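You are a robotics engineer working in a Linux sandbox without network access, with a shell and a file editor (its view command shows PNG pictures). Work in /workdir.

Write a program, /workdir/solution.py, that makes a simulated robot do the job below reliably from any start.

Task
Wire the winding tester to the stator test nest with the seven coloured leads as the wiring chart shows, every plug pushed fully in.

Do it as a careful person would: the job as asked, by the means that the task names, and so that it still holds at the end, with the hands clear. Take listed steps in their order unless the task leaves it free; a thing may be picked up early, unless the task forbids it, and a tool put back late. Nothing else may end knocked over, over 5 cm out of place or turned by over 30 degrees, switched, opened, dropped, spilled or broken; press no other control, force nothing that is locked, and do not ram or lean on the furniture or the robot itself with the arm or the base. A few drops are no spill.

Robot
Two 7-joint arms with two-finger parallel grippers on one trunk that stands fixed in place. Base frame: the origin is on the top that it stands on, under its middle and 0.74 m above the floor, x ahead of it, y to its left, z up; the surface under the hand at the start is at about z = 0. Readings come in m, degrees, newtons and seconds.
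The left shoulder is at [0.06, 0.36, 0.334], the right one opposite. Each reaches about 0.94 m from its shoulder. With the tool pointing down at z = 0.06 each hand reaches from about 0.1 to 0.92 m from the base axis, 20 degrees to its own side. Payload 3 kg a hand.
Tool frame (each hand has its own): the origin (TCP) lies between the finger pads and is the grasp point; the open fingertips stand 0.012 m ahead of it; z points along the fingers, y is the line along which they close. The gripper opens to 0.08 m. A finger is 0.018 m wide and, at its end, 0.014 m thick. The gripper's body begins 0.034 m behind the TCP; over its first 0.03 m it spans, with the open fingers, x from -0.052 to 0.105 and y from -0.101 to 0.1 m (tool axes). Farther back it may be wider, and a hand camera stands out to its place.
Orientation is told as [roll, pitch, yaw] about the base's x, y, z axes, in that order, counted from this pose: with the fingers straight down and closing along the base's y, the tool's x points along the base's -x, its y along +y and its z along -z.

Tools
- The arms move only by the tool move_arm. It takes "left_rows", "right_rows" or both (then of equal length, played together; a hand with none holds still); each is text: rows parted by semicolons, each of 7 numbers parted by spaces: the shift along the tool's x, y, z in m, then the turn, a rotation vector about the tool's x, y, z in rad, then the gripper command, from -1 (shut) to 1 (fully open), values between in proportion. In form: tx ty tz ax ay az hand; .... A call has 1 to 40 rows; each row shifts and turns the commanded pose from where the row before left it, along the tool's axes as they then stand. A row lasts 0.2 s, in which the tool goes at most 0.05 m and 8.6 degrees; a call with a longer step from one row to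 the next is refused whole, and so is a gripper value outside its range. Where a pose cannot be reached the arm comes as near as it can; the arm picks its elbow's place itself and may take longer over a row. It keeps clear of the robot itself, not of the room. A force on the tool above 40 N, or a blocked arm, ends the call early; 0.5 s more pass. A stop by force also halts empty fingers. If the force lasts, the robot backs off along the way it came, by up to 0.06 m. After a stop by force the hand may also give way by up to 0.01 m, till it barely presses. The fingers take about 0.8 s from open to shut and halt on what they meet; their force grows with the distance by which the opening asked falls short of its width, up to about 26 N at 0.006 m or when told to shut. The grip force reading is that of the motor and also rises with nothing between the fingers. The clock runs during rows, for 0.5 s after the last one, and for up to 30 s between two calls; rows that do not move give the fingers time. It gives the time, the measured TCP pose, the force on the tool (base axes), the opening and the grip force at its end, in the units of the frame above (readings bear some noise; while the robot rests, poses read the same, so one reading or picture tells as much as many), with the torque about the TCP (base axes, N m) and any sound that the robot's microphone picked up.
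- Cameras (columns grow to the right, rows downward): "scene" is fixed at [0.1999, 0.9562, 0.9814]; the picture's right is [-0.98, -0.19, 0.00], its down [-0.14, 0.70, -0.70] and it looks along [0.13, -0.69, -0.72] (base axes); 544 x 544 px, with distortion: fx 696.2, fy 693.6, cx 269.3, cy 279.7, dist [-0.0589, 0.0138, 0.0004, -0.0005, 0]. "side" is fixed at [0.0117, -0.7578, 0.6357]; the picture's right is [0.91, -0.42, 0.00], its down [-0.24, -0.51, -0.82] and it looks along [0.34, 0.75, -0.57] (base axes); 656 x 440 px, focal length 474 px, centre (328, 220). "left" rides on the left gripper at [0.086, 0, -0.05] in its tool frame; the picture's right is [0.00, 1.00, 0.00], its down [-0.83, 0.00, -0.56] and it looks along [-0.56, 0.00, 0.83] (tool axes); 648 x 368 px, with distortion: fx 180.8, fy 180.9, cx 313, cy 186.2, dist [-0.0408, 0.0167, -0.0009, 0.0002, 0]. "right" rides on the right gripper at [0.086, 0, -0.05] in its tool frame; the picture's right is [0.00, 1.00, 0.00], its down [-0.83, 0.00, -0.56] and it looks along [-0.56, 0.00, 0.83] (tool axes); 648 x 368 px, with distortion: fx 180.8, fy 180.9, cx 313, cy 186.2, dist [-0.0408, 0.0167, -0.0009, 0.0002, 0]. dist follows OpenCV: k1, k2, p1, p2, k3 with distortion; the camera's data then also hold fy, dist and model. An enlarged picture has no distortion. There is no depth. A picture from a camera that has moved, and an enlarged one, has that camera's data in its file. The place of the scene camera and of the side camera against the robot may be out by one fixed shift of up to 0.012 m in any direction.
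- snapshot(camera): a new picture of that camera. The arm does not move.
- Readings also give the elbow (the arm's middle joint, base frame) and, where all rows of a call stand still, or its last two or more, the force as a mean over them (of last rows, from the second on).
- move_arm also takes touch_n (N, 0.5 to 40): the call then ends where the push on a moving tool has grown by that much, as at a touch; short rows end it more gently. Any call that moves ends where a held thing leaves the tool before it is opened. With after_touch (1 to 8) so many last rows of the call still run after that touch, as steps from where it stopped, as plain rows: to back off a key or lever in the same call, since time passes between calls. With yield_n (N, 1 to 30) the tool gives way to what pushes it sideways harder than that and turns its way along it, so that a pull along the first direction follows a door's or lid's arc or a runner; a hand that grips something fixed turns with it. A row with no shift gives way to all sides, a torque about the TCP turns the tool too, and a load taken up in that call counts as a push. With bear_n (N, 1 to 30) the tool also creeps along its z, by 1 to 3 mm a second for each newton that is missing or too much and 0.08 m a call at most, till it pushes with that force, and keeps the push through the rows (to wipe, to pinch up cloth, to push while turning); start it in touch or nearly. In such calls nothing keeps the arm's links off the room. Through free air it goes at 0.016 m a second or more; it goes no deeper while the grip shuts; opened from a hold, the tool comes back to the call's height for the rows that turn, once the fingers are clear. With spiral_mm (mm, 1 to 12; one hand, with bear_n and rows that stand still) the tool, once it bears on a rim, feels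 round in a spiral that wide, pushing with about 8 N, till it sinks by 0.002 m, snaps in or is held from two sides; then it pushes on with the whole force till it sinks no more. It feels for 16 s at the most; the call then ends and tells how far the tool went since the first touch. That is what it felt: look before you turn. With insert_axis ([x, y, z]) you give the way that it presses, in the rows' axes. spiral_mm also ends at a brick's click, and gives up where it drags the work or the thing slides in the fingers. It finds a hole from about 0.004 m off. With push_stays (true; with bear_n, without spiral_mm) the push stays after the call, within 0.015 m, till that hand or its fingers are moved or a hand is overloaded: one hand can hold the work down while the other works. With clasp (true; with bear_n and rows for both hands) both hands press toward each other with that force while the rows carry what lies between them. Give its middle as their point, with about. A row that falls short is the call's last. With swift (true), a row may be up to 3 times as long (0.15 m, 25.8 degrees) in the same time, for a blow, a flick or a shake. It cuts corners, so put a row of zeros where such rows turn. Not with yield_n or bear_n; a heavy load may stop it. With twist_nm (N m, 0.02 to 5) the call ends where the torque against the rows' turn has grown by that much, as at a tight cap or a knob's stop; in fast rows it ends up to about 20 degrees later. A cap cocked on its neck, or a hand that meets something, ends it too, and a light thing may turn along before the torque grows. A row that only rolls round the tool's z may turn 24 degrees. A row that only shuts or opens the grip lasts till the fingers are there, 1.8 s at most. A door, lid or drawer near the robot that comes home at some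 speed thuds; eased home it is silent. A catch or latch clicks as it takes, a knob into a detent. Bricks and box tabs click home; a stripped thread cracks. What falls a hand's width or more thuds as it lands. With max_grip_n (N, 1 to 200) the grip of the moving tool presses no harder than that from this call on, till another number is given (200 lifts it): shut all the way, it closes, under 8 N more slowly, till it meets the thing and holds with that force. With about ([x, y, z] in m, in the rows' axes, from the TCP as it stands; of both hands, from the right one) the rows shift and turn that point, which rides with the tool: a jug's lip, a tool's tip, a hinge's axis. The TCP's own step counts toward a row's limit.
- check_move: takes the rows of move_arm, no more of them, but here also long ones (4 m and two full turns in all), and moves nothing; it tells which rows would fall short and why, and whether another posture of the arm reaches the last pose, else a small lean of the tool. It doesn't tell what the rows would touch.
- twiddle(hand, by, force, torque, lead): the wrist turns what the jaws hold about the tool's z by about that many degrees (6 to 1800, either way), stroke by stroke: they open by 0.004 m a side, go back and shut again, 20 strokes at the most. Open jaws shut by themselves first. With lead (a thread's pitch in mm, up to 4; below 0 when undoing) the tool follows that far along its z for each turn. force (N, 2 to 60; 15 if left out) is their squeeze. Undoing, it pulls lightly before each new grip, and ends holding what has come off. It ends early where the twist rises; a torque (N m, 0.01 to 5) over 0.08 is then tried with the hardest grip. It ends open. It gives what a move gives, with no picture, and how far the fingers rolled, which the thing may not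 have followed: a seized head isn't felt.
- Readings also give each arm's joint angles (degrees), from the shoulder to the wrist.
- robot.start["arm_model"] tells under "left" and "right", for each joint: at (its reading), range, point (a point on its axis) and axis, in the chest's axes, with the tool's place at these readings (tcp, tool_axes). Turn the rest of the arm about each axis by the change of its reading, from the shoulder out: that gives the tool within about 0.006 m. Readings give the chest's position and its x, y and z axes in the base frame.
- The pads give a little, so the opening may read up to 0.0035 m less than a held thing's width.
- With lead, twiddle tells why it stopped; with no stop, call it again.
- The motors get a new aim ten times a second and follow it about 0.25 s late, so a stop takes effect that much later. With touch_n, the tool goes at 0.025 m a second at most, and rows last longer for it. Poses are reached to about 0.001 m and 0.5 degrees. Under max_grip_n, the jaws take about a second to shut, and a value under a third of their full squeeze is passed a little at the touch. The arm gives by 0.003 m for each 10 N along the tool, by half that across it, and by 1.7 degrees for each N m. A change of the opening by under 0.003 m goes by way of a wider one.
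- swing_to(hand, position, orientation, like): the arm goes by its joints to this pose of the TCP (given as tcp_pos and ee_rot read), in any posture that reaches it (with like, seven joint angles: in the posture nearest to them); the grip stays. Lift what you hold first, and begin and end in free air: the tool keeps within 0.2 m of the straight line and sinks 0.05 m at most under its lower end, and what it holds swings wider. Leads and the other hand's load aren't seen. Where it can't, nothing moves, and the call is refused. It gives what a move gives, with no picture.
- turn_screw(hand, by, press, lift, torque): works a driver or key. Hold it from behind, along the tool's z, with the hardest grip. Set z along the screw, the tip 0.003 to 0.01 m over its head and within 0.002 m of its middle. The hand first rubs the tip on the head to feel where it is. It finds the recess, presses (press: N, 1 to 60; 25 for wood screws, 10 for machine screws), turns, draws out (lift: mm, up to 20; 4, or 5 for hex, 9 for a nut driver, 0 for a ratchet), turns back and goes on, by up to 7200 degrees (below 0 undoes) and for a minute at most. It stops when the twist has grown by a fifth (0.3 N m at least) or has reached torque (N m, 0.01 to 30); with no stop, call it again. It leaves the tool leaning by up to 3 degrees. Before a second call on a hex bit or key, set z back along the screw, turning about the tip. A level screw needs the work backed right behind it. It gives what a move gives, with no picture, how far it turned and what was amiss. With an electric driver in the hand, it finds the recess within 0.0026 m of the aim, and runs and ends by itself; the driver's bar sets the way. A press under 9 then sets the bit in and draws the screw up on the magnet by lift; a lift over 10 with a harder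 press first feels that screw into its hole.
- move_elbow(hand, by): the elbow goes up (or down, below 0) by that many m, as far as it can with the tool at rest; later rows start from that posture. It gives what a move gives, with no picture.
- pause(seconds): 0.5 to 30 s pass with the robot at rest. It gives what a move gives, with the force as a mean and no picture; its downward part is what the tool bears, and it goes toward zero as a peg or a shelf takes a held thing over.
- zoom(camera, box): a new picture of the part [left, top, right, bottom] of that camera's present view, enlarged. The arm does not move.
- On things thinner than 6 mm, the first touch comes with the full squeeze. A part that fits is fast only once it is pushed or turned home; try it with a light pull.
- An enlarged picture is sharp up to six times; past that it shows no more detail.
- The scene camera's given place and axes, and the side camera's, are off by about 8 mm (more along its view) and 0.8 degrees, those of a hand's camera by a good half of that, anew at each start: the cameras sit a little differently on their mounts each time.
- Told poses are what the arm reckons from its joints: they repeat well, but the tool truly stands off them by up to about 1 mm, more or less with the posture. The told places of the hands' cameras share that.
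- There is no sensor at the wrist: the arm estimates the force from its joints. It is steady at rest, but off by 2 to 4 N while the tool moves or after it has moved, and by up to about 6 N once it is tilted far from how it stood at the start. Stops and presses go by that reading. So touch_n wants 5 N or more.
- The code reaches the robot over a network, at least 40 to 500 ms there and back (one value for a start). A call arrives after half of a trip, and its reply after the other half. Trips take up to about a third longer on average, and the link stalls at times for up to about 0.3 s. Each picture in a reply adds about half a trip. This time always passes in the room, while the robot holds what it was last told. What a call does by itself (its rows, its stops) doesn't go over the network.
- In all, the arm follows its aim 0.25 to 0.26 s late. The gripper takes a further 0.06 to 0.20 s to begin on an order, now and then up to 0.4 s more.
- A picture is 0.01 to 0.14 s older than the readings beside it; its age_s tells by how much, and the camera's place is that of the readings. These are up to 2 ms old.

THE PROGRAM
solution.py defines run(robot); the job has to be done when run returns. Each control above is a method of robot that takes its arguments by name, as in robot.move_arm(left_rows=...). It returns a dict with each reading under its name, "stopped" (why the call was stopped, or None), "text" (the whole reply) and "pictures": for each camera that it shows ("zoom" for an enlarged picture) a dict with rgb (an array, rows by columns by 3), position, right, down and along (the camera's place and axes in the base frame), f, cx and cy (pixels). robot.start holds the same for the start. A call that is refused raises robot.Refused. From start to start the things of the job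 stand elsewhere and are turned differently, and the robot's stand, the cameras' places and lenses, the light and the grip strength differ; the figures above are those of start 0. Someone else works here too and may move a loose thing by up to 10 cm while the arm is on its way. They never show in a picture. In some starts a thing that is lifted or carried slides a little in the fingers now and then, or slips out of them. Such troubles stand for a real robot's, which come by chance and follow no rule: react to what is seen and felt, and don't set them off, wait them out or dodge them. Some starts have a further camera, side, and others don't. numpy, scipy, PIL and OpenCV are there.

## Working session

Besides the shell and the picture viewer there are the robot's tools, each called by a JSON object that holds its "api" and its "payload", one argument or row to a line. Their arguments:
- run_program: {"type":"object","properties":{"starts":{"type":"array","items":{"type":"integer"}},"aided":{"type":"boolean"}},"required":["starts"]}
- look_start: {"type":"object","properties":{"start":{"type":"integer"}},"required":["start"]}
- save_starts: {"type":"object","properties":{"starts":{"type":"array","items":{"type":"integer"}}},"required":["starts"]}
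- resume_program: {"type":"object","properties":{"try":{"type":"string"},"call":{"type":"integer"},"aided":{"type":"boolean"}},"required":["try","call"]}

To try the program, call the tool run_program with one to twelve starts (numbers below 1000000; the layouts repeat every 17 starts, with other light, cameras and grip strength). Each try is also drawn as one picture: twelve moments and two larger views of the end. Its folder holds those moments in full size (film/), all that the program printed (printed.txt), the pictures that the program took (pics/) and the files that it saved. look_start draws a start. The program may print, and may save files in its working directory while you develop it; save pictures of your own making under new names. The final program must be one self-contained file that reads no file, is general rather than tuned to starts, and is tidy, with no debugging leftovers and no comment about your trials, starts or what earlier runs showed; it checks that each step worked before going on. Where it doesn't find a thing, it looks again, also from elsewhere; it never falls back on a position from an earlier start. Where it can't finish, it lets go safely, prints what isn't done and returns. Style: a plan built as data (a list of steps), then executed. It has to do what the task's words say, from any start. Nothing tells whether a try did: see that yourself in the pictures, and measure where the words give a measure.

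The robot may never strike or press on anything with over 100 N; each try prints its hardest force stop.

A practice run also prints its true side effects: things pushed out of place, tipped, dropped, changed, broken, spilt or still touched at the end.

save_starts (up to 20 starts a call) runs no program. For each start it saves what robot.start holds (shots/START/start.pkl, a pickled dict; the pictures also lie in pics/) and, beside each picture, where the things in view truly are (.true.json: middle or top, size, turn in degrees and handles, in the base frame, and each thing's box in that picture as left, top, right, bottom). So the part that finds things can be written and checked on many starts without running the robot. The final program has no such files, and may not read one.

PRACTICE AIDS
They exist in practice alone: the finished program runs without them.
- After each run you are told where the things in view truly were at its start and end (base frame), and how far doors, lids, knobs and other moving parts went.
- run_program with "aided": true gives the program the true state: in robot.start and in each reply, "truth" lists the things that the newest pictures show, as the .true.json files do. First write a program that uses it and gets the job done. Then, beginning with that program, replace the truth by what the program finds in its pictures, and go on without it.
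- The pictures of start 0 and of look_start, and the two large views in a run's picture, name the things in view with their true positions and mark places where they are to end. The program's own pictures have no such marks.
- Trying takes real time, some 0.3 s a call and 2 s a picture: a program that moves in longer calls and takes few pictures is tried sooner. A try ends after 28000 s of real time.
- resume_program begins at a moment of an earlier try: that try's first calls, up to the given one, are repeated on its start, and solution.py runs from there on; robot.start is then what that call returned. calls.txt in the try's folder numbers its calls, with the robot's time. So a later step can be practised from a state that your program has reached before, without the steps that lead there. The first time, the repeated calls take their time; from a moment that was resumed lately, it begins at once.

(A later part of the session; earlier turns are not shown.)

View /workdir/pics/m.png

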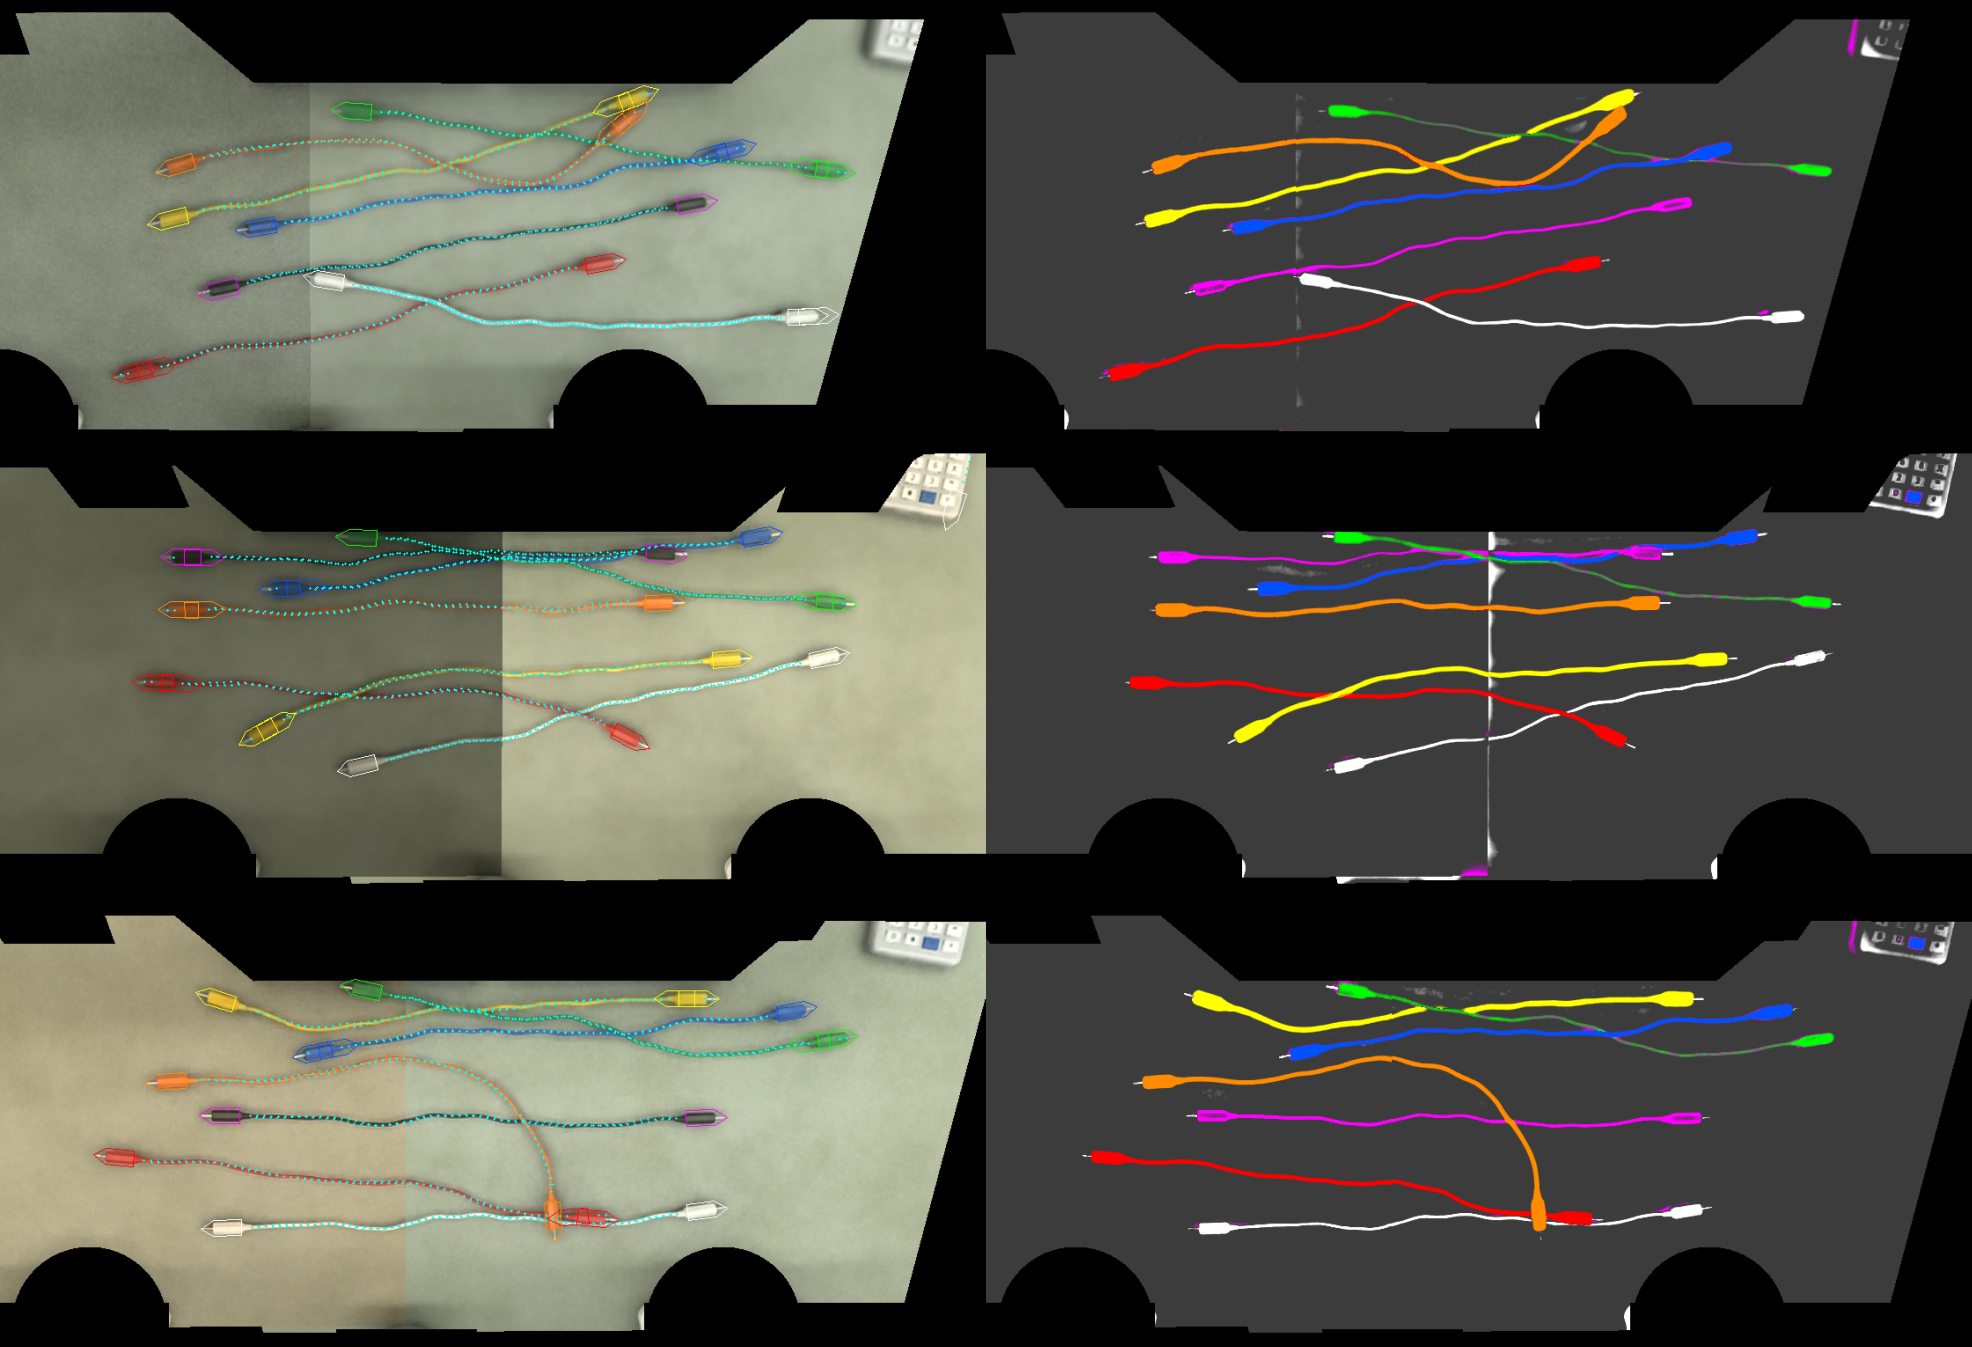

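```bash
cd /workdir && ls -R src dev && cat src/a_head.py src/b_hand.py
```

```text
dev:
base.py
exp.py
mont.py
off.py
util.py

src:
a_head.py
b_hand.py
c_map.py
d_room.py
"""Wire the winding tester to the stator test nest with the seven coloured leads."""
from dataclasses import dataclass, replace

import cv2
import numpy as np
from scipy import ndimage
from scipy.optimize import least_squares
from scipy.spatial.transform import Rotation

# The wiring chart (lead, tester socket, nest socket) and the socket labels from left to right.
CHART = [
    ("red", "A", "U1"),
    ("yellow", "B", "V1"),
    ("blue", "C", "W1"),
    ("white", "D", "U2"),
    ("black", "E", "V2"),
    ("orange", "F", "W2"),
    ("green", "EARTH", "FRAME"),
]
LABELS = {
    "tester": ["A", "B", "C", "D", "E", "F", "EARTH"],
    "nest": ["U1", "V1", "W1", "FRAME", "W2", "U2", "V2"],
}
COLOURS = [row[0] for row in CHART]

# Sizes of the things, in metres.
SOCKET_PITCH, SOCKET_HEIGHT, COLLAR_RADIUS = 0.032, 0.045, 0.009
BOX_HALF_WIDTH, BOX_HEIGHT = 0.125, {"tester": 0.100, "nest": 0.086}
PLUG_RADIUS, PIN_LENGTH, BODY_LENGTH, CABLE_LENGTH = 0.0065, 0.014, 0.032, 0.48

UP = np.array([0.0, 0.0, 1.0])


class Trouble(Exception):
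    """A step did not work out."""


def heading(yaw):
    """The level unit vector at a yaw in degrees."""
    return np.array([np.cos(np.radians(yaw)), np.sin(np.radians(yaw)), 0.0])


def wrap(angle):
    return (angle + 180.0) % 360.0 - 180.0


def turn(roll, pitch, yaw):
    return Rotation.from_euler("xyz", [roll, pitch, yaw], degrees=True).as_matrix()


# ---------------------------------------------------------------- cameras

class View:
    """An enlarged hand-camera picture; `mount` is that camera's shift and turn on its mount."""

    def __init__(self, picture, mount, tool, opening):
        self.picture, self.tool, self.opening = picture, tool, opening
        self.rgb = np.asarray(picture["rgb"], np.float32)
        self.f = picture["f"]
        self.centre = np.array([picture["cx"], picture["cy"]]) - 0.5
        self.set_mount(mount)

    def set_mount(self, mount):
        told = np.array([self.picture[k] for k in ("right", "down", "along")], float).T
        self.axes = told @ Rotation.from_rotvec(mount[3:]).as_matrix()
        self.position = np.asarray(self.picture["position"], float) + told @ mount[:3]

    def project(self, points):
        local = (np.asarray(points) - self.position) @ self.axes
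        return self.f * local[..., :2] / np.maximum(local[..., 2:], 1e-6) + self.centre

    def sees(self, points, margin=1.0):
        pixels = self.project(points)
        size = np.array(self.rgb.shape[1::-1]) - 1
        return np.all((pixels >= margin) & (pixels <= size - margin), axis=-1)

    def behind_hand(self, points):
        """Whether the camera's own fingers or palm may hide the points."""
        eye, ray = (self.position - self.tool.at) @ self.tool.axes, (points - self.position) @ self.tool.axes
        _, y, z = np.moveaxis(eye + ray * ((0.009 - eye[0]) / np.minimum(ray[..., :1], -1e-6)), -1, 0)
        aside = abs(y) - self.opening / 2
        return (z < -0.026) | ((z < 0.0145) & (aside > -0.002 - 0.1 * self.opening) & (aside < 0.018 - np.minimum(z, 0)))

    def sample(self, points, image=None):
        """Picture values at a two-dimensional array of points in space."""
        pixels = np.clip(self.project(points), -9, 9999).astype(np.float32)
        return cv2.remap(self.rgb if image is None else image, pixels, None, cv2.INTER_LINEAR,
                         borderMode=cv2.BORDER_REPLICATE)


# ---------------------------------------------------------------- the two socket panels

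@dataclass
class Panel:
    """A row of seven sockets: the middle one's mouth and the yaw of the way in."""
    middle: np.ndarray
    yaw: float

    @property
    def inward(self):
        return heading(self.yaw)

    @property
    def left(self):
        return heading(self.yaw + 90)

    def socket(self, index):
        return self.middle + np.multiply.outer(3 - np.asarray(index), self.left) * SOCKET_PITCH


def find_panels(view):
    """Roughly place each row of seven dark collars in the picture: {box: (score, panel)}."""
    step = 0.002
    xs, ys = np.arange(0.28, 0.64, step), np.arange(-0.65, 0.65, step)
    grid = np.stack([*np.meshgrid(xs, ys, indexing="ij"), np.full((len(xs), len(ys)), SOCKET_HEIGHT)], -1)
    logs = np.log(cv2.GaussianBlur(view.rgb, (0, 0), 0.8) + 4)
    rays = [np.array([0, np.cos(a), np.sin(a)]) for a in np.radians([0, 45, 135, 180, 225, 270, 315])]
    inner = np.array([view.sample(grid + 0.0058 * ray, logs)[..., 1] for ray in rays])
    outer = np.array([view.sample(grid + 0.0120 * ray, logs) for ray in rays])
    collar = np.clip((outer[..., 1] - inner).min(0), -0.05, 0.25) * view.sees(grid)
    collar = ndimage.maximum_filter(collar, (3, 1))
    green = np.median((outer - np.median(logs, axis=(0, 1))) @ [-0.5, 1, -0.5], axis=0) > 0.09
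    found = {}
    for box, score in (("tester", collar * ~green), ("nest", collar * green)):
        for yaw in np.arange(-24.0, 24.1, 1.5):
            shifts = [np.rint(k * SOCKET_PITCH / step * heading(yaw + 90)[:2]).astype(int) for k in range(-3, 4)]
            row = sum(np.roll(score, shift, (0, 1)) for shift in shifts) / 7
            best = np.unravel_index(row.argmax(), row.shape)
            if row[best] > found.get(box, (0.06,))[0]:
                found[box] = (row[best], Panel(grid[best], yaw))
    return found


def find_collar(view, panel, guess, reach):
    """The middle of the collar within `reach` of `guess`, on the panel's plane, or None."""
    step = 0.0003
    half = int((COLLAR_RADIUS + reach + 0.002) / step)
    span = np.arange(-half, half + 1) * step
    grid = guess + span[None, :, None] * panel.left + span[:, None, None] * UP
    patch = cv2.GaussianBlur(np.log(view.sample(grid)[..., 1] + 4), (0, 0), 1.3)
    gx, gy = (cv2.Sobel(patch, cv2.CV_32F, *d) / 8 * view.sees(grid, 3) for d in ((1, 0), (0, 1)))
    angles = np.linspace(0, 2 * np.pi, 48, endpoint=False)
    rays, radius, n = np.stack([np.cos(angles), np.sin(angles)], 1), COLLAR_RADIUS / step, int(reach / step)
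    votes = np.zeros((2 * n + 1, 2 * n + 1))
    for (c, s), (u, v) in zip(rays, np.rint(rays * radius).astype(int) + half):
        window = np.s_[v - n:v + n + 1, u - n:u + n + 1]
        votes += np.clip(gx[window] * c + gy[window] * s - abs(gy[window] * c - gx[window] * s), 0, 0.04)
    middle = np.array(np.unravel_index(votes.argmax(), votes.shape)[::-1]) + half - n
    offsets = np.arange(-4, 4.1, 0.25)
    at = middle + rays[:, None] * (radius + offsets)[:, None]
    slope = sum(ndimage.map_coordinates(g, [at[..., 1], at[..., 0]], order=1) * rays[:, k:k + 1]
                for k, g in enumerate((gx, gy)))
    weight = np.maximum(slope - 0.6 * slope.max(1, keepdims=True), 0) + 1e-9
    edge, strong = weight @ offsets / weight.sum(1), slope.max(1) > 0.015
    good, shift = strong & (abs(edge) < 2), np.zeros(2)
    for _ in range(3):
        if good.sum() < 26:
            return None
        shift = np.linalg.lstsq(rays[good], edge[good], rcond=None)[0]
        good = strong & (abs(edge - rays @ shift) < 1.2)
    u, v = (middle + shift - half) * step
    return guess + u * panel.left + v * UP


def sight_sockets(view, panel, reach, indices=range(7)):
    """The sockets that show in the picture, as (index, pixel) pairs."""
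    sights = []
    for index in indices:
        if view.sees(panel.socket(index), 6):
            middle = find_collar(view, panel, panel.socket(index), reach)
            if middle is not None:
                sights.append((index, view.project(middle)))
    return sights


def adjust(sightings, panels):
    """Fit both panels and both camera mounts to (side, view, box, sights) records.

    Returns the panels, the mounts and the typical misfit in metres.
    """
    def unpack(x):
        fitted = {box: Panel(panels[box].middle * [1, 1, 0] + [x[k], x[k + 1], SOCKET_HEIGHT + x[6]],
                             panels[box].yaw + np.degrees(x[k + 2])) for box, k in (("tester", 0), ("nest", 3))}
        return fitted, {"left": x[7:13], "right": x[13:19]}

    def misfits(x):
        fitted, mounts = unpack(x)
        out = []
        for side, view, box, sights in sightings:
            view.set_mount(mounts[side])
            points = fitted[box].socket([index for index, _ in sights])
            depth = (points - view.position) @ view.axes[:, 2:]
            out.append(((view.project(points) - [pixel for _, pixel in sights]) * depth / view.f).ravel())
        return np.concatenate(out)

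    spread = np.array([0.05, 0.05, 0.3] * 2 + [0.0005] + ([0.003] * 3 + [0.006] * 3) * 2)
    x = least_squares(lambda x: np.r_[misfits(x) / 0.0007, x / spread], np.zeros(19), x_scale=spread,
                      loss="soft_l1", f_scale=1.5).x
    return *unpack(x), float(np.sqrt(np.mean(misfits(x) ** 2)))


# ---------------------------------------------------------------- arms

TOOL_DOWN = np.diag([-1.0, 1.0, -1.0])
SHOULDER = {"left": np.array([0.06, 0.36, 0.334]), "right": np.array([0.06, -0.36, 0.334])}
SIGN = {"left": 1, "right": -1}
OTHER = {"left": "right", "right": "left"}
FULL_OPENING = 0.08


@dataclass
class Pose:
    """A tool pose; a negative pitch points the fingers ahead, along the yaw."""
    at: np.ndarray
    yaw: float = 0.0
    pitch: float = 0.0
    roll: float = 0.0

    def __post_init__(self):
        self.at = np.array(self.at, float)

    @property
    def axes(self):
        return turn(self.roll, self.pitch, self.yaw) @ TOOL_DOWN

    def moved(self, shift):
        return replace(self, at=self.at + shift)

    def at_height(self, z):
        return replace(self, at=[self.at[0], self.at[1], z])

    def toward(self, other, share):
        angles = [a + share * (b - a) for a, b in
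                  ((self.yaw, other.yaw), (self.pitch, other.pitch), (self.roll, other.roll))]
        return Pose(self.at + share * (other.at - self.at), *angles)


def wrist_twist(side, pose):
    """The yaw of the pose, counted from the middle of the last joint's range."""
    wrist = pose.at - 0.207 * pose.axes[:, 2] - SHOULDER[side]
    return wrap(pose.yaw - np.degrees(np.arctan2(wrist[1], wrist[0])) + 45 * SIGN[side])


def strain(side, pose):
    """0 for a pose in the middle of the arm's range, 1 and more for one at its ends."""
    distance = np.linalg.norm(pose.at - 0.207 * pose.axes[:, 2] - SHOULDER[side])
    return max((0.42 - distance) / 0.11, (distance - 0.66) / 0.12, (abs(wrist_twist(side, pose)) - 100) / 50, 0)


def unwound(side, pose):
    """The same pose, its yaw shifted by whole turns to lie within the last joint's range."""
    wrist = pose.at - 0.207 * pose.axes[:, 2] - SHOULDER[side]
    return replace(pose, yaw=wrist_twist(side, pose) + np.degrees(np.arctan2(wrist[1], wrist[0])) - 45 * SIGN[side])


class Hand:
    """One arm with its gripper and camera."""

    def __init__(self, robot, side):
        self.robot, self.side = robot, side
        self.reply, self.camera = robot.start, robot.start["pictures"][side]
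        self.mount = np.zeros(6)
        self.opening = FULL_OPENING
        self.aim = self.pose
        lens = np.array([self.camera[k] for k in ("right", "down", "along")], float).T
        self.lens_axes = self.aim.axes.T @ lens
        self.lens_place = self.aim.axes.T @ (self.camera["position"] - self.aim.at)

    def read(self, name):
        return np.array(self.reply[f"{self.side}_{name}"], float)

    @property
    def pose(self):
        roll, pitch, yaw = self.read("ee_rot")
        return unwound(self.side, Pose(self.read("tcp_pos"), yaw, pitch, roll))

    def rows(self, path, step=0.04, angle=7.0):
        """Rows along the path from the present aim, each with the aim at its end."""
        rows, now, grip = [], self.aim, 2 * self.opening / FULL_OPENING - 1
        for goal in path:
            begin, goal = now, unwound(self.side, goal)
            swing = np.linalg.norm([goal.yaw - now.yaw, goal.pitch - now.pitch, goal.roll - now.roll])
            count = int(max(np.linalg.norm(goal.at - now.at) / step, swing / angle)) + 1
            for k in range(1, count + 1):
                then = begin.toward(goal, k / count)
                row = [*now.axes.T @ (then.at - now.at), *Rotation.from_matrix(now.axes.T @ then.axes).as_rotvec(), grip]
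                rows.append((" ".join(f"{value:.6f}" for value in row), then))
                now = then
        return rows

    def move(self, *path, step=0.04, angle=7.0, **options):
        """Follow the path; returns why the arm stopped early, or None."""
        rows = self.rows(path, step, angle)
        for first in range(0, len(rows), 40):
            part = rows[first:first + 40]
            self.reply = self.robot.move_arm(**{f"{self.side}_rows": ";".join(row for row, _ in part)}, **options)
            self.aim, pose = part[-1][1], self.pose
            short = np.linalg.norm(pose.at - self.aim.at) > 0.012 or abs(wrap(pose.yaw - self.aim.yaw)) > 3
            if self.reply["stopped"] or short:
                self.aim = pose
                return self.reply["stopped"] or "out of reach"
        return None

    def go(self, *path, **options):
        stopped = self.move(*path, **options)
        if stopped:
            raise Trouble(f"the {self.side} arm stopped: {stopped}")

    def grip(self, opening):
        self.opening = opening
        self.move(self.aim)
        return float(self.read("width"))

    def look(self, target, zoom):
        """An enlarged picture with the target as near its middle as the camera's field allows."""
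        pose, camera = self.pose, self.camera
        ray = (pose.axes.T @ (target - pose.at) - self.lens_place) @ self.lens_axes
        ray = ray[:2] / max(ray[2], 1e-3)
        size = np.array(camera["rgb"].shape[1::-1])
        half = size / zoom / 2
        middle = np.clip(camera["f"] * ray + [camera["cx"], camera["cy"]], half, size - half)
        box = [int(round(value)) for value in (*(middle - half), *(middle + half))]
        return View(self.robot.zoom(camera=self.side, box=box)["pictures"]["zoom"], self.mount, pose,
                    float(self.read("width")))
```

```bash
cd /workdir && cat src/c_map.py src/d_room.py dev/exp.py dev/off.py dev/util.py dev/mont.py /tmp/a.py
```

```text
# ---------------------------------------------------------------- the leads on the bench

@dataclass
class Plug:
    """A plug: the middle of the face that the pin stands on, and the way the pin points."""
    colour: str
    face: np.ndarray
    yaw: float
    score: float = 1.0

    def point(self, ahead):
        return self.face + ahead * heading(self.yaw)


def lead_colours(rgb, bench):
    """How surely each pixel shows each lead colour (0 to 1), judged against the bare bench."""
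    logs = np.log(rgb + 6) - np.log(bench + 6)
    light = logs.mean(-1)
    warm, green = logs[..., 0] - logs[..., 2], logs[..., 1] - (logs[..., 0] + logs[..., 2]) / 2
    chroma, hue = np.hypot(warm, 1.15 * green), np.degrees(np.arctan2(1.15 * green, warm))

    def ramp(value, low, high):
        return np.clip((value - low) / (high - low), 0, 1)

    hues = {"red": (-75, -14), "orange": (-14, 13), "yellow": (13, 60), "green": (70, 155), "blue": (158, 225)}
    shares = {name: ramp(chroma, 0.2, 0.5) * ((hue - low) % 360 < high - low) for name, (low, high) in hues.items()}
    plain = ramp(chroma, 0.45, 0.3)
    shares["white"] = ramp(light, 0.08, 0.26) * plain
    shares["black"] = ramp(-light - 0.8 * warm, 0.32, 0.6) * plain
    return {name: share.astype(np.float32) for name, share in shares.items()}


class Map:
    """A patch of the bench as seen from above, put together from hand-camera pictures."""

    def __init__(self, views, room, low, high, step):
        self.low, self.step = np.array(low[:2], float), step
        xs, ys = (np.arange(low[k], high[k], step) for k in (0, 1))
        self.grid = np.stack([*np.meshgrid(xs, ys, indexing="ij"), np.full((len(xs), len(ys)), PLUG_RADIUS)], -1)
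        self.rgb = np.zeros(self.grid.shape, np.float32)
        nearest = np.full(self.grid.shape[:2], np.inf)
        bare = room.bare_bench(self.grid)
        for view in views:
            distance = np.linalg.norm(self.grid - view.position, axis=-1)
            better = bare & view.sees(self.grid) & ~view.behind_hand(self.grid) & (distance < nearest)
            self.rgb[better], nearest[better] = view.sample(self.grid)[better], distance[better]
        self.seen = np.isfinite(nearest)
        if self.seen.mean() < 0.05:
            raise Trouble("the camera does not show the bench")
        self.shares = {name: share * self.seen for name, share in lead_colours(self.rgb, self.bench()).items()}
        self.clutter = np.max(list(self.shares.values()), axis=0)

    def bench(self):
        """The colour of the bare bench at each place, shadows included."""
        stride = max(1, round(0.003 / self.step))
        rgb, seen = self.rgb[::stride, ::stride], self.seen[::stride, ::stride]
        usual = np.median(rgb[seen], axis=0)
        tint = np.log(rgb + 6) - np.log(usual + 6)
        use = seen & (np.ptp(tint, axis=-1) < 0.2)
        for _ in range(2):
            nearest = ndimage.distance_transform_edt(~use, return_distances=False, return_indices=True)
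            smooth = cv2.medianBlur(np.clip(rgb[tuple(nearest)], 0, 255).astype(np.uint8), 15).astype(np.float32)
            use = use & (abs(np.log((rgb + 6) / (smooth + 6)).mean(-1)) < 0.12)
        return cv2.resize(cv2.blur(smooth, (3, 3)), self.seen.shape[::-1])

    def at(self, image, points):
        cells = np.moveaxis((np.asarray(points)[..., :2] - self.low) / self.step, -1, 0)
        return ndimage.map_coordinates(image, cells, order=1)

    def patch(self, image, places, yaws, ahead, aside):
        """Values on a grid laid at each place and yaw: an array [pose, ahead, aside]."""
        cos, sin = (f(np.radians(yaws))[:, None, None] for f in (np.cos, np.sin))
        ahead, aside = np.asarray(ahead)[:, None], np.asarray(aside)[None, :]
        offsets = np.stack([ahead * cos - aside * sin, ahead * sin + aside * cos], -1)
        return self.at(image, np.asarray(places)[:, None, None, :2] + offsets)

    def plug_scores(self, colour, middles, yaws):
        """How like a plug the map looks about the middles of plug bodies with these yaws."""
        own = self.shares[colour]
        covered = np.maximum(own, 0.45 * self.clutter)

        def mean(image, ahead, aside):
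            return self.patch(image, middles, yaws, np.array(ahead) / 1000, np.array(aside) / 1000).mean((1, 2))

        along = range(-14, 15, 4)
        body = np.minimum(mean(covered, along, [-4.5, -2.5]), mean(covered, along, [2.5, 4.5]))
        return (body * np.minimum(1, 2 * mean(own, along, [-3, 0, 3]))
                - 0.5 * mean(own, along, [-10.5, -9, 9, 10.5])
                - 0.5 * mean(own, [19.5, 22, 25, 32, 36, 40], [-4, -2.5, 2.5, 4])
                + 0.2 * (mean(covered, [13, 15], [-4, 0, 4]) - mean(own, [17.5, 19], [-4, 4]) - 1)
                + 0.4 * (mean(covered, [-20, -23, -26, -29, -32, -36], [-1, 0, 1]) - 1))

    def plugs(self, colour, most):
        """The likeliest plugs of a colour, the best first."""
        width = int(0.009 / self.step) | 1
        solid = cv2.blur(self.shares[colour], (width, width))
        stride = max(1, round(0.003 / self.step))
        places = self.grid[::stride, ::stride][solid[::stride, ::stride] > 0.6]
        places = places[np.argsort(-self.at(solid, places))[:1200]]
        if not len(places):
            return []
        yaws = np.arange(0, 360, 12.0)
        places, yaws = np.repeat(places, len(yaws), 0), np.tile(yaws, len(places))
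        scores, found = self.plug_scores(colour, places, yaws), []
        while len(found) < most and scores.max() > 0.25:
            place, yaw = places[scores.argmax()], yaws[scores.argmax()]
            for scale in (1.0, 0.5, 0.25):
                dx, dy, da = (a.ravel() * scale for a in np.mgrid[-2:3, -2:3, -2:3])
                near, turns = place + np.stack([dx, dy, 0 * dx], 1) * 0.0012, yaw + 3 * da
                fine = self.plug_scores(colour, near, turns)
                weight = np.exp((fine - fine.max()) / 0.01)
                place, yaw = weight @ near / weight.sum(), weight @ turns / weight.sum()
            found.append(Plug(colour, place + BODY_LENGTH / 2 * heading(yaw), wrap(yaw), float(fine.max())))
            scores[np.linalg.norm(places - place, axis=1) < 0.016] = -1
        return [plug for plug in found if plug.score > 0.4]

    def trace(self, plug, step=0.008):
        """The cable's course from a plug on, as points `step` apart, for as far as it shows."""
        own = cv2.dilate(self.shares[plug.colour], np.ones((3, 3), np.uint8))
        worth = np.maximum(own, 0.4 * self.clutter) - 0.5
        turns = np.array([-30, -20, -12, -6, 0, 6, 12, 20, 30.0])
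        paths, yaws, sums = plug.point(-0.044)[None, None, :2], np.array([plug.yaw + 180]), np.zeros(1)
        best, best_sum = paths[0], 0.0
        for _ in range(int(CABLE_LENGTH / step)):
            yaws = (yaws[:, None] + turns).ravel()
            paths, way = np.repeat(paths, len(turns), 0), step * np.stack([f(np.radians(yaws)) for f in (np.cos, np.sin)], 1)
            gain = sum(self.at(worth, paths[:, -1] + share * way) for share in (0.33, 0.67, 1)) / 3
            sums = (sums[:, None] - 0.2 * (turns / 30) ** 2).ravel() + gain
            paths = np.concatenate([paths, (paths[:, -1] + way)[:, None]], 1)
            order = np.argsort(-sums)
            cells = np.rint(np.c_[paths[order, -1] / 0.002, yaws[order] / 15])
            keep = order[np.sort(np.unique(cells, axis=0, return_index=True)[1])[:60]]
            paths, yaws, sums = paths[keep], yaws[keep], sums[keep]
            if sums[0] > best_sum:
                best, best_sum = paths[0], sums[0]
            elif sums[0] < best_sum - 3:
                break
        return np.c_[best, np.zeros(len(best))]


# ---------------------------------------------------------------- what the hands must keep clear of

def box_points(xs, ys, zs, spacing=0.012):
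    """Points on the faces of a box."""
    spans = [np.linspace(low, high, int((high - low) / spacing) + 2) for low, high in (xs, ys, zs)]
    points = np.stack(np.meshgrid(*spans), -1).reshape(-1, 3)
    return points[((points == points.min(0)) | (points == points.max(0))).any(1)]


# The hand in its tool's axes: palm, the block before it, camera, wrist and (nearly shut) fingers.
HAND_POINTS = np.concatenate([
    box_points((-0.021, 0.021), (-0.103, 0.103), (-0.110, -0.034)),
    box_points((-0.052, -0.028), (-0.019, 0.019), (-0.085, -0.045)),
    box_points((0.078, 0.110), (-0.016, 0.016), (-0.087, -0.052)),
    box_points((-0.044, 0.044), (-0.09, 0.09), (-0.17, -0.115), 0.03),
    box_points((-0.009, 0.009), (-0.026, 0.026), (-0.034, 0.012)),
])


class Room:
    """The two boxes, the plugs that are in, and the robot's own feet."""

    def __init__(self, panels):
        self.panels = panels
        self.filled = {}
        self.middle = (panels["tester"].middle + panels["nest"].middle) / 2 * [1, 1, 0]
        self.front = Panel(self.middle, (panels["tester"].yaw + panels["nest"].yaw) / 2)

    def socket(self, colour, box):
        row = CHART[COLOURS.index(colour)]
        return self.panels[box].socket(LABELS[box].index(row[1 if box == "tester" else 2]))

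    @staticmethod
    def local(panel, points):
        """Points as (depth behind the panel, way to the left of its middle, height)."""
        return (points - panel.middle * [1, 1, 0]) @ np.array([panel.inward, panel.left, UP]).T

    def bare_bench(self, points):
        """Where a lead may show: not on the boxes, the things beside them or the robot's feet."""
        depth, aside, _ = np.moveaxis(self.local(self.front, points), -1, 0)
        x, y = points[..., 0], abs(points[..., 1])
        boxes = (depth > -0.003) & (abs(aside) < 0.275 + 1.2 * depth)
        feet = (np.hypot(x - 0.055, y - 0.36) < 0.088) | ((x < 0.08) & (y > 0.27)) | ((x < 0.05) & (y < 0.08))
        return ~(boxes | feet) & (depth < 0.09)

    def distance(self, points):
        """From each point to the nearest obstacle other than the bench top."""
        def to_box(local, middle, half):
            return np.linalg.norm(np.maximum(abs(local - middle) - half, 0), axis=-1)

        def to_post(local, x, y, radius, top):
            return np.hypot(np.maximum(np.hypot(local[..., 0] - x, local[..., 1] - y) - radius, 0),
                            np.maximum(local[..., 2] - top, 0))

        found = [to_box(points, [-0.06, 0, 0], [0.145, 0.035, 0.13]), to_post(points, -0.03, 0, 0.06, 2.0),
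                 np.maximum(0.125 - self.local(self.front, points)[..., 0], 0)]
        found += [to_post(points, *shoulder[:2], 0.083, 0.42) for shoulder in SHOULDER.values()]
        for box, panel in self.panels.items():
            local = self.local(panel, points)
            found.append(to_box(local, [0.08, 0, 0], [0.08, BOX_HALF_WIDTH, BOX_HEIGHT[box]]))
            if box == "nest":
                found.append(to_post(local, 0.075, 0, 0.056, 0.152))
            for colour in (colour for colour, where in self.filled if where == box):
                socket = self.local(panel, self.socket(colour, box))
                found.append(to_box(local, socket - [0.024, 0, 0], [0.024, 0.0065, 0.0065]))
        return np.min(found, axis=0)

    def clearance(self, *poses):
        """The hand's least distance from an obstacle in each pose."""
        return self.distance(np.array([pose.at + HAND_POINTS @ pose.axes.T for pose in poses])).min(1)

import time, pickle
LOG = open('log.txt', 'w')
def log(*a):
    print(*[np.round(x, 4).tolist() if isinstance(x, np.ndarray) else x for x in a], file=LOG, flush=True)
def setup(robot):
    H = {s: Hand(robot, s) for s in SIGN}
    views = {}
    for s, h in H.items():
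        h.go(Pose([0.33, 0.2 * SIGN[s], 0.31], 0, 20))
    for s, h in H.items():
        views[s] = h.look([0.27, 0.2 * SIGN[s], 0], 1.6)
    F = [find_panels(v) for v in views.values()]
    P = {b: max((f[b] for f in F if b in f), key=lambda x: x[0])[1] for b in LABELS}
    S = []
    for s, h in H.items():
        H[OTHER[s]].go(Pose([0.30, -0.62 * SIGN[s], 0.42], 0, 0))
        box = 'nest' if s == 'left' else 'tester'
        m = P[box].middle
        for yaw, pitch, d, z in [(0, 15, 0.12, 0.2), (-40 * SIGN[s], -15, 0.14, 0.15), (0, -15, 0.10, 0.13), (30 * SIGN[s], -15, 0.14, 0.15)]:
            h.go(Pose(m - d * heading(yaw), yaw, pitch).at_height(z))
            v = h.look(m, 2.0)
            for b in P:
                x = sight_sockets(v, P[b], 0.012)
                if x: S.append((s, v, b, x))
            log(s, yaw, [len(x[3]) for x in S], h.read('joint angles'), strain(s, h.aim))
        h.go(h.aim.at_height(0.3))
    P, M, e = adjust(S, P)
    for s in H: H[s].mount = M[s]
    log(P, M, e)
    return H, P
def truth(r, c):
    return [(t['name'], t['centre'], t.get('tilt')) for t in r.get('truth', []) if c in t['name'] and 'plug' in t['name']]
def run(robot):
    H, P = setup(robot)
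    for s, c, yaw, box, k, col in [('right', [0.305, 0.278], 90, 'tester', 4, 'black'), ('left', [0.308, -0.262], -90, 'nest', 6, 'black'),
                                   ('right', [0.243, 0.228], 86, 'tester', 0, 'red'), ('left', [0.19, -0.307], -98, 'nest', 0, 'red')]:
        h, o = H[s], H[OTHER[s]]
        o.go(o.aim.at_height(0.3), Pose([0.30, -0.62 * SIGN[s], 0.42], 0, 0))
        face = np.array([*c, 0.0065]) + 0.015 * heading(yaw)
        g = Pose(face - 0.0235 * heading(yaw), yaw, -17).at_height(0.0152)
        h.opening = 0.026
        h.go(g.at_height(0.25), g.at_height(0.115)); h.look(face - 0.016 * heading(yaw), 3)
        h.go(g.at_height(0.04)); h.look(face - 0.016 * heading(yaw), 3)
        h.go(g, step=0.01); f0 = h.read('ft_force'); h.look(face - 0.016 * heading(yaw), 4)
        w = h.grip(0); log('grip', w, h.read('finger_force'), f0, h.read('ft_force'), h.read('tcp_pos'), h.read('joint angles'))
        h.look(face - 0.016 * heading(yaw), 4)
        h.go(g.at_height(0.08), step=0.015)
        sock, p = P[box].socket(k), P[box]
        tgt = Pose(sock - 0.0235 * p.inward + (0.0152 - 0.0065) * UP, p.yaw, -17)
        h.go(tgt.moved(-0.07 * p.inward + 0.02 * UP), tgt.moved(-0.022 * p.inward), step=0.025, angle=6)
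        log('pre', h.read('tcp_pos'), h.aim, h.read('ee_rot'), h.read('ft_force'), h.read('width'), h.read('joint angles'))
        h.look(sock - 0.01 * p.inward, 4); r = robot.snapshot(camera='scene'); log(truth(r, col), sock)
        for d in np.arange(-0.016, 0.0061, 0.002):
            st = h.move(tgt.moved(d * p.inward))
            log(round(d, 4), st, h.read('tcp_pos') - tgt.at, h.read('ft_force'), h.read('width'), [l for l in h.reply['text'].split('\n') if 'sound' in l or 'hear' in l])
            if st or h.read('ft_force')[0] < -22: break
        h.look(sock - 0.01 * p.inward, 4)
        h.move(replace(h.pose, at=h.pose.at)); h.grip(0.019); log('open', h.read('width'), h.read('ft_force'))
        h.go(h.aim.moved(0.02 * UP), step=0.01); h.go(h.aim.moved(0.07 * UP - 0.01 * p.inward))
        h.look(sock - 0.01 * p.inward, 4); r = robot.snapshot(camera='scene'); log(truth(r, col), sock)
import sys,glob,time,json,pickle; sys.path.insert(0,'/workdir/dev')
from util import load,mont
for _f in sorted(glob.glob('/workdir/src/*.py')): exec(compile(open(_f).read(),_f,'exec'))
np.set_printoptions(precision=4,suppress=True,linewidth=200)
def toolof(p):
    cam=np.array([p['right'],p['down'],p['along']]).T
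    M=np.array([[0,1,0],[-0.8266,0,-0.5629],[-0.5629,0,0.8266]]).T
    R=cam@M.T; r,pi,y=Rotation.from_matrix(R@TOOL_DOWN).as_euler('xyz',degrees=True)
    return Pose(p['position']-R@[0.086,0,-0.05],y,pi,r)
def view(f,mount=np.zeros(6),opening=0.08):
    p=load(f); return View(p,mount,toolof(p),opening)
BGR={'red':(0,0,255),'yellow':(0,255,255),'blue':(255,80,0),'white':(255,255,255),'black':(255,0,255),'orange':(0,140,255),'green':(0,255,0)}
def draw(m,plugs,traces=(),classes=False,k=1):
    im=np.clip(m.rgb[:,:,::-1]*1.3,0,255).astype(np.uint8).copy()
    if classes:
        im=np.full_like(im,60)*m.seen[...,None].astype(np.uint8)
        for c,s in m.shares.items(): im=(im*(1-s[...,None])+s[...,None]*np.array(BGR[c])).astype(np.uint8)
    if k!=1: im=cv2.resize(im,None,fx=k,fy=k)
    px=lambda p: tuple(int(round(x)) for x in (((p[:2]-m.low)/m.step+.5)*k-.5)[::-1])
    for t in traces:
        for p in t: cv2.circle(im,px(p),1,(255,255,0),-1)
    for p in plugs:
        l=heading(p.yaw+90)*0.009
        cv2.polylines(im,[np.array([px(p.face+l),px(p.point(0.014)),px(p.face-l),px(p.point(-0.032)-l),px(p.point(-0.032)+l)])],True,BGR[p.colour],1)
    return im[::-1,::-1].copy()
import json,cv2,numpy as np,sys
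sys.path.insert(0,'/workdir/dev')
from base import *
from mont import mont
def load(f):
    f=f.replace('.png','')
    p={k:(np.array(v) if isinstance(v,list) else v) for k,v in json.load(open(f+'.json')).items()}
    p['rgb']=cv2.imread(f+'.png')[:,:,::-1].copy(); return p
def ortho(pic,o,u,v,nu,nv,res):
    a,b=np.meshgrid(np.arange(nu)*res,np.arange(nv)*res)
    P=np.array(o)+a[...,None]*np.array(u)+b[...,None]*np.array(v)
    uv=project(pic,P).astype(np.float32)
    return cv2.remap(pic['rgb'],uv[...,0],uv[...,1],cv2.INTER_CUBIC)
def grid(im,step):
    im=im[:,:,::-1].copy(); o=im.copy()
    o[::step]=(0,255,255); o[:,::step]=(0,255,255)
    return cv2.addWeighted(im,.75,o,.25,0)
import sys,cv2,numpy as np,os
def mont(files,out,cols=2,scale=1.0,label=True):
    ims=[]
    for f in files:
        im=cv2.imread(f) if isinstance(f,str) else f.copy()
        if scale!=1: im=cv2.resize(im,None,fx=scale,fy=scale,interpolation=cv2.INTER_AREA if scale<1 else cv2.INTER_CUBIC)
        if label and isinstance(f,str): cv2.putText(im,os.path.basename(f)[:-4],(3,14),0,0.5,(0,0,255),1)
        ims.append(im)
    H=max(i.shape[0] for i in ims);W=max(i.shape[1] for i in ims)
    ims=[cv2.copyMakeBorder(i,0,H-i.shape[0],0,W-i.shape[1],0) for i in ims]
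    while len(ims)%cols: ims.append(np.zeros_like(ims[0]))
    cv2.imwrite(out,np.vstack([np.hstack(ims[r:r+cols]) for r in range(0,len(ims),cols)]))
if __name__=='__main__':
    mont(sys.argv[3:],'pics/m.png',int(sys.argv[1]),float(sys.argv[2]))
exec(open('/workdir/dev/off.py').read())
import os
cal=pickle.load(open('/tmp/cal.pkl','rb')) if os.path.exists('/tmp/cal.pkl') else {}
ims=[]
for s in [0,1,2,3,5,6,9,10,11,13,14,16]:
    fs=sorted(glob.glob(f'runs/005_start{s}/pics/*zoom.png'))
    vs=[view(f) for f in fs]
    if s not in cal:
        F=[find_panels(v) for v in vs[:4]]
        P={b:max((f[b] for f in F if b in f),key=lambda x:x[0])[1] for b in LABELS}
        S=[(('left','right')[i%2],v,b,sight_sockets(v,P[b],0.012)) for i,v in enumerate(vs) for b in P]
        P,M,e=adjust([x for x in S if x[3]],P); cal[s]=({b:(p.middle,p.yaw) for b,p in P.items()},M)
    P,M=cal[s]; room=Room({b:Panel(*p) for b,p in P.items()})
    vs[0].set_mount(M['left']); vs[1].set_mount(M['right'])
    t=time.time()
    m=Map(vs[:2],room,[0.03,room.middle[1]-0.56],[0.54,room.middle[1]+0.56],0.001); t1=time.time()
    pl=[p for c in COLOURS for p in m.plugs(c,3)]; t2=time.time()
    tr=[m.trace(p) for p in pl]
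    T=[t for t in json.load(open(f'shots/{s}/pics/000_left.true.json'))['things'] if 'plug' in t['name']]
    err=[min([np.linalg.norm((p.point(-0.015)-t['centre'])[:2]) for p in pl if p.colour in t['name']]+[1]) for t in T]
    print(s,'%.1f %.1f %.1f'%(t1-t,t2-t1,time.time()-t2),' '.join('%s%.2f/%d'%(p.colour[:3],p.score,len(r)) for p,r in zip(pl,tr)),np.round(np.array(err)*1000).astype(int))
    if s in (5,6,11): ims+=[draw(m,pl,tr),draw(m,[],classes=True)]
pickle.dump(cal,open('/tmp/cal.pkl','wb'))
mont(ims,'pics/m.png',2,0.88)
```

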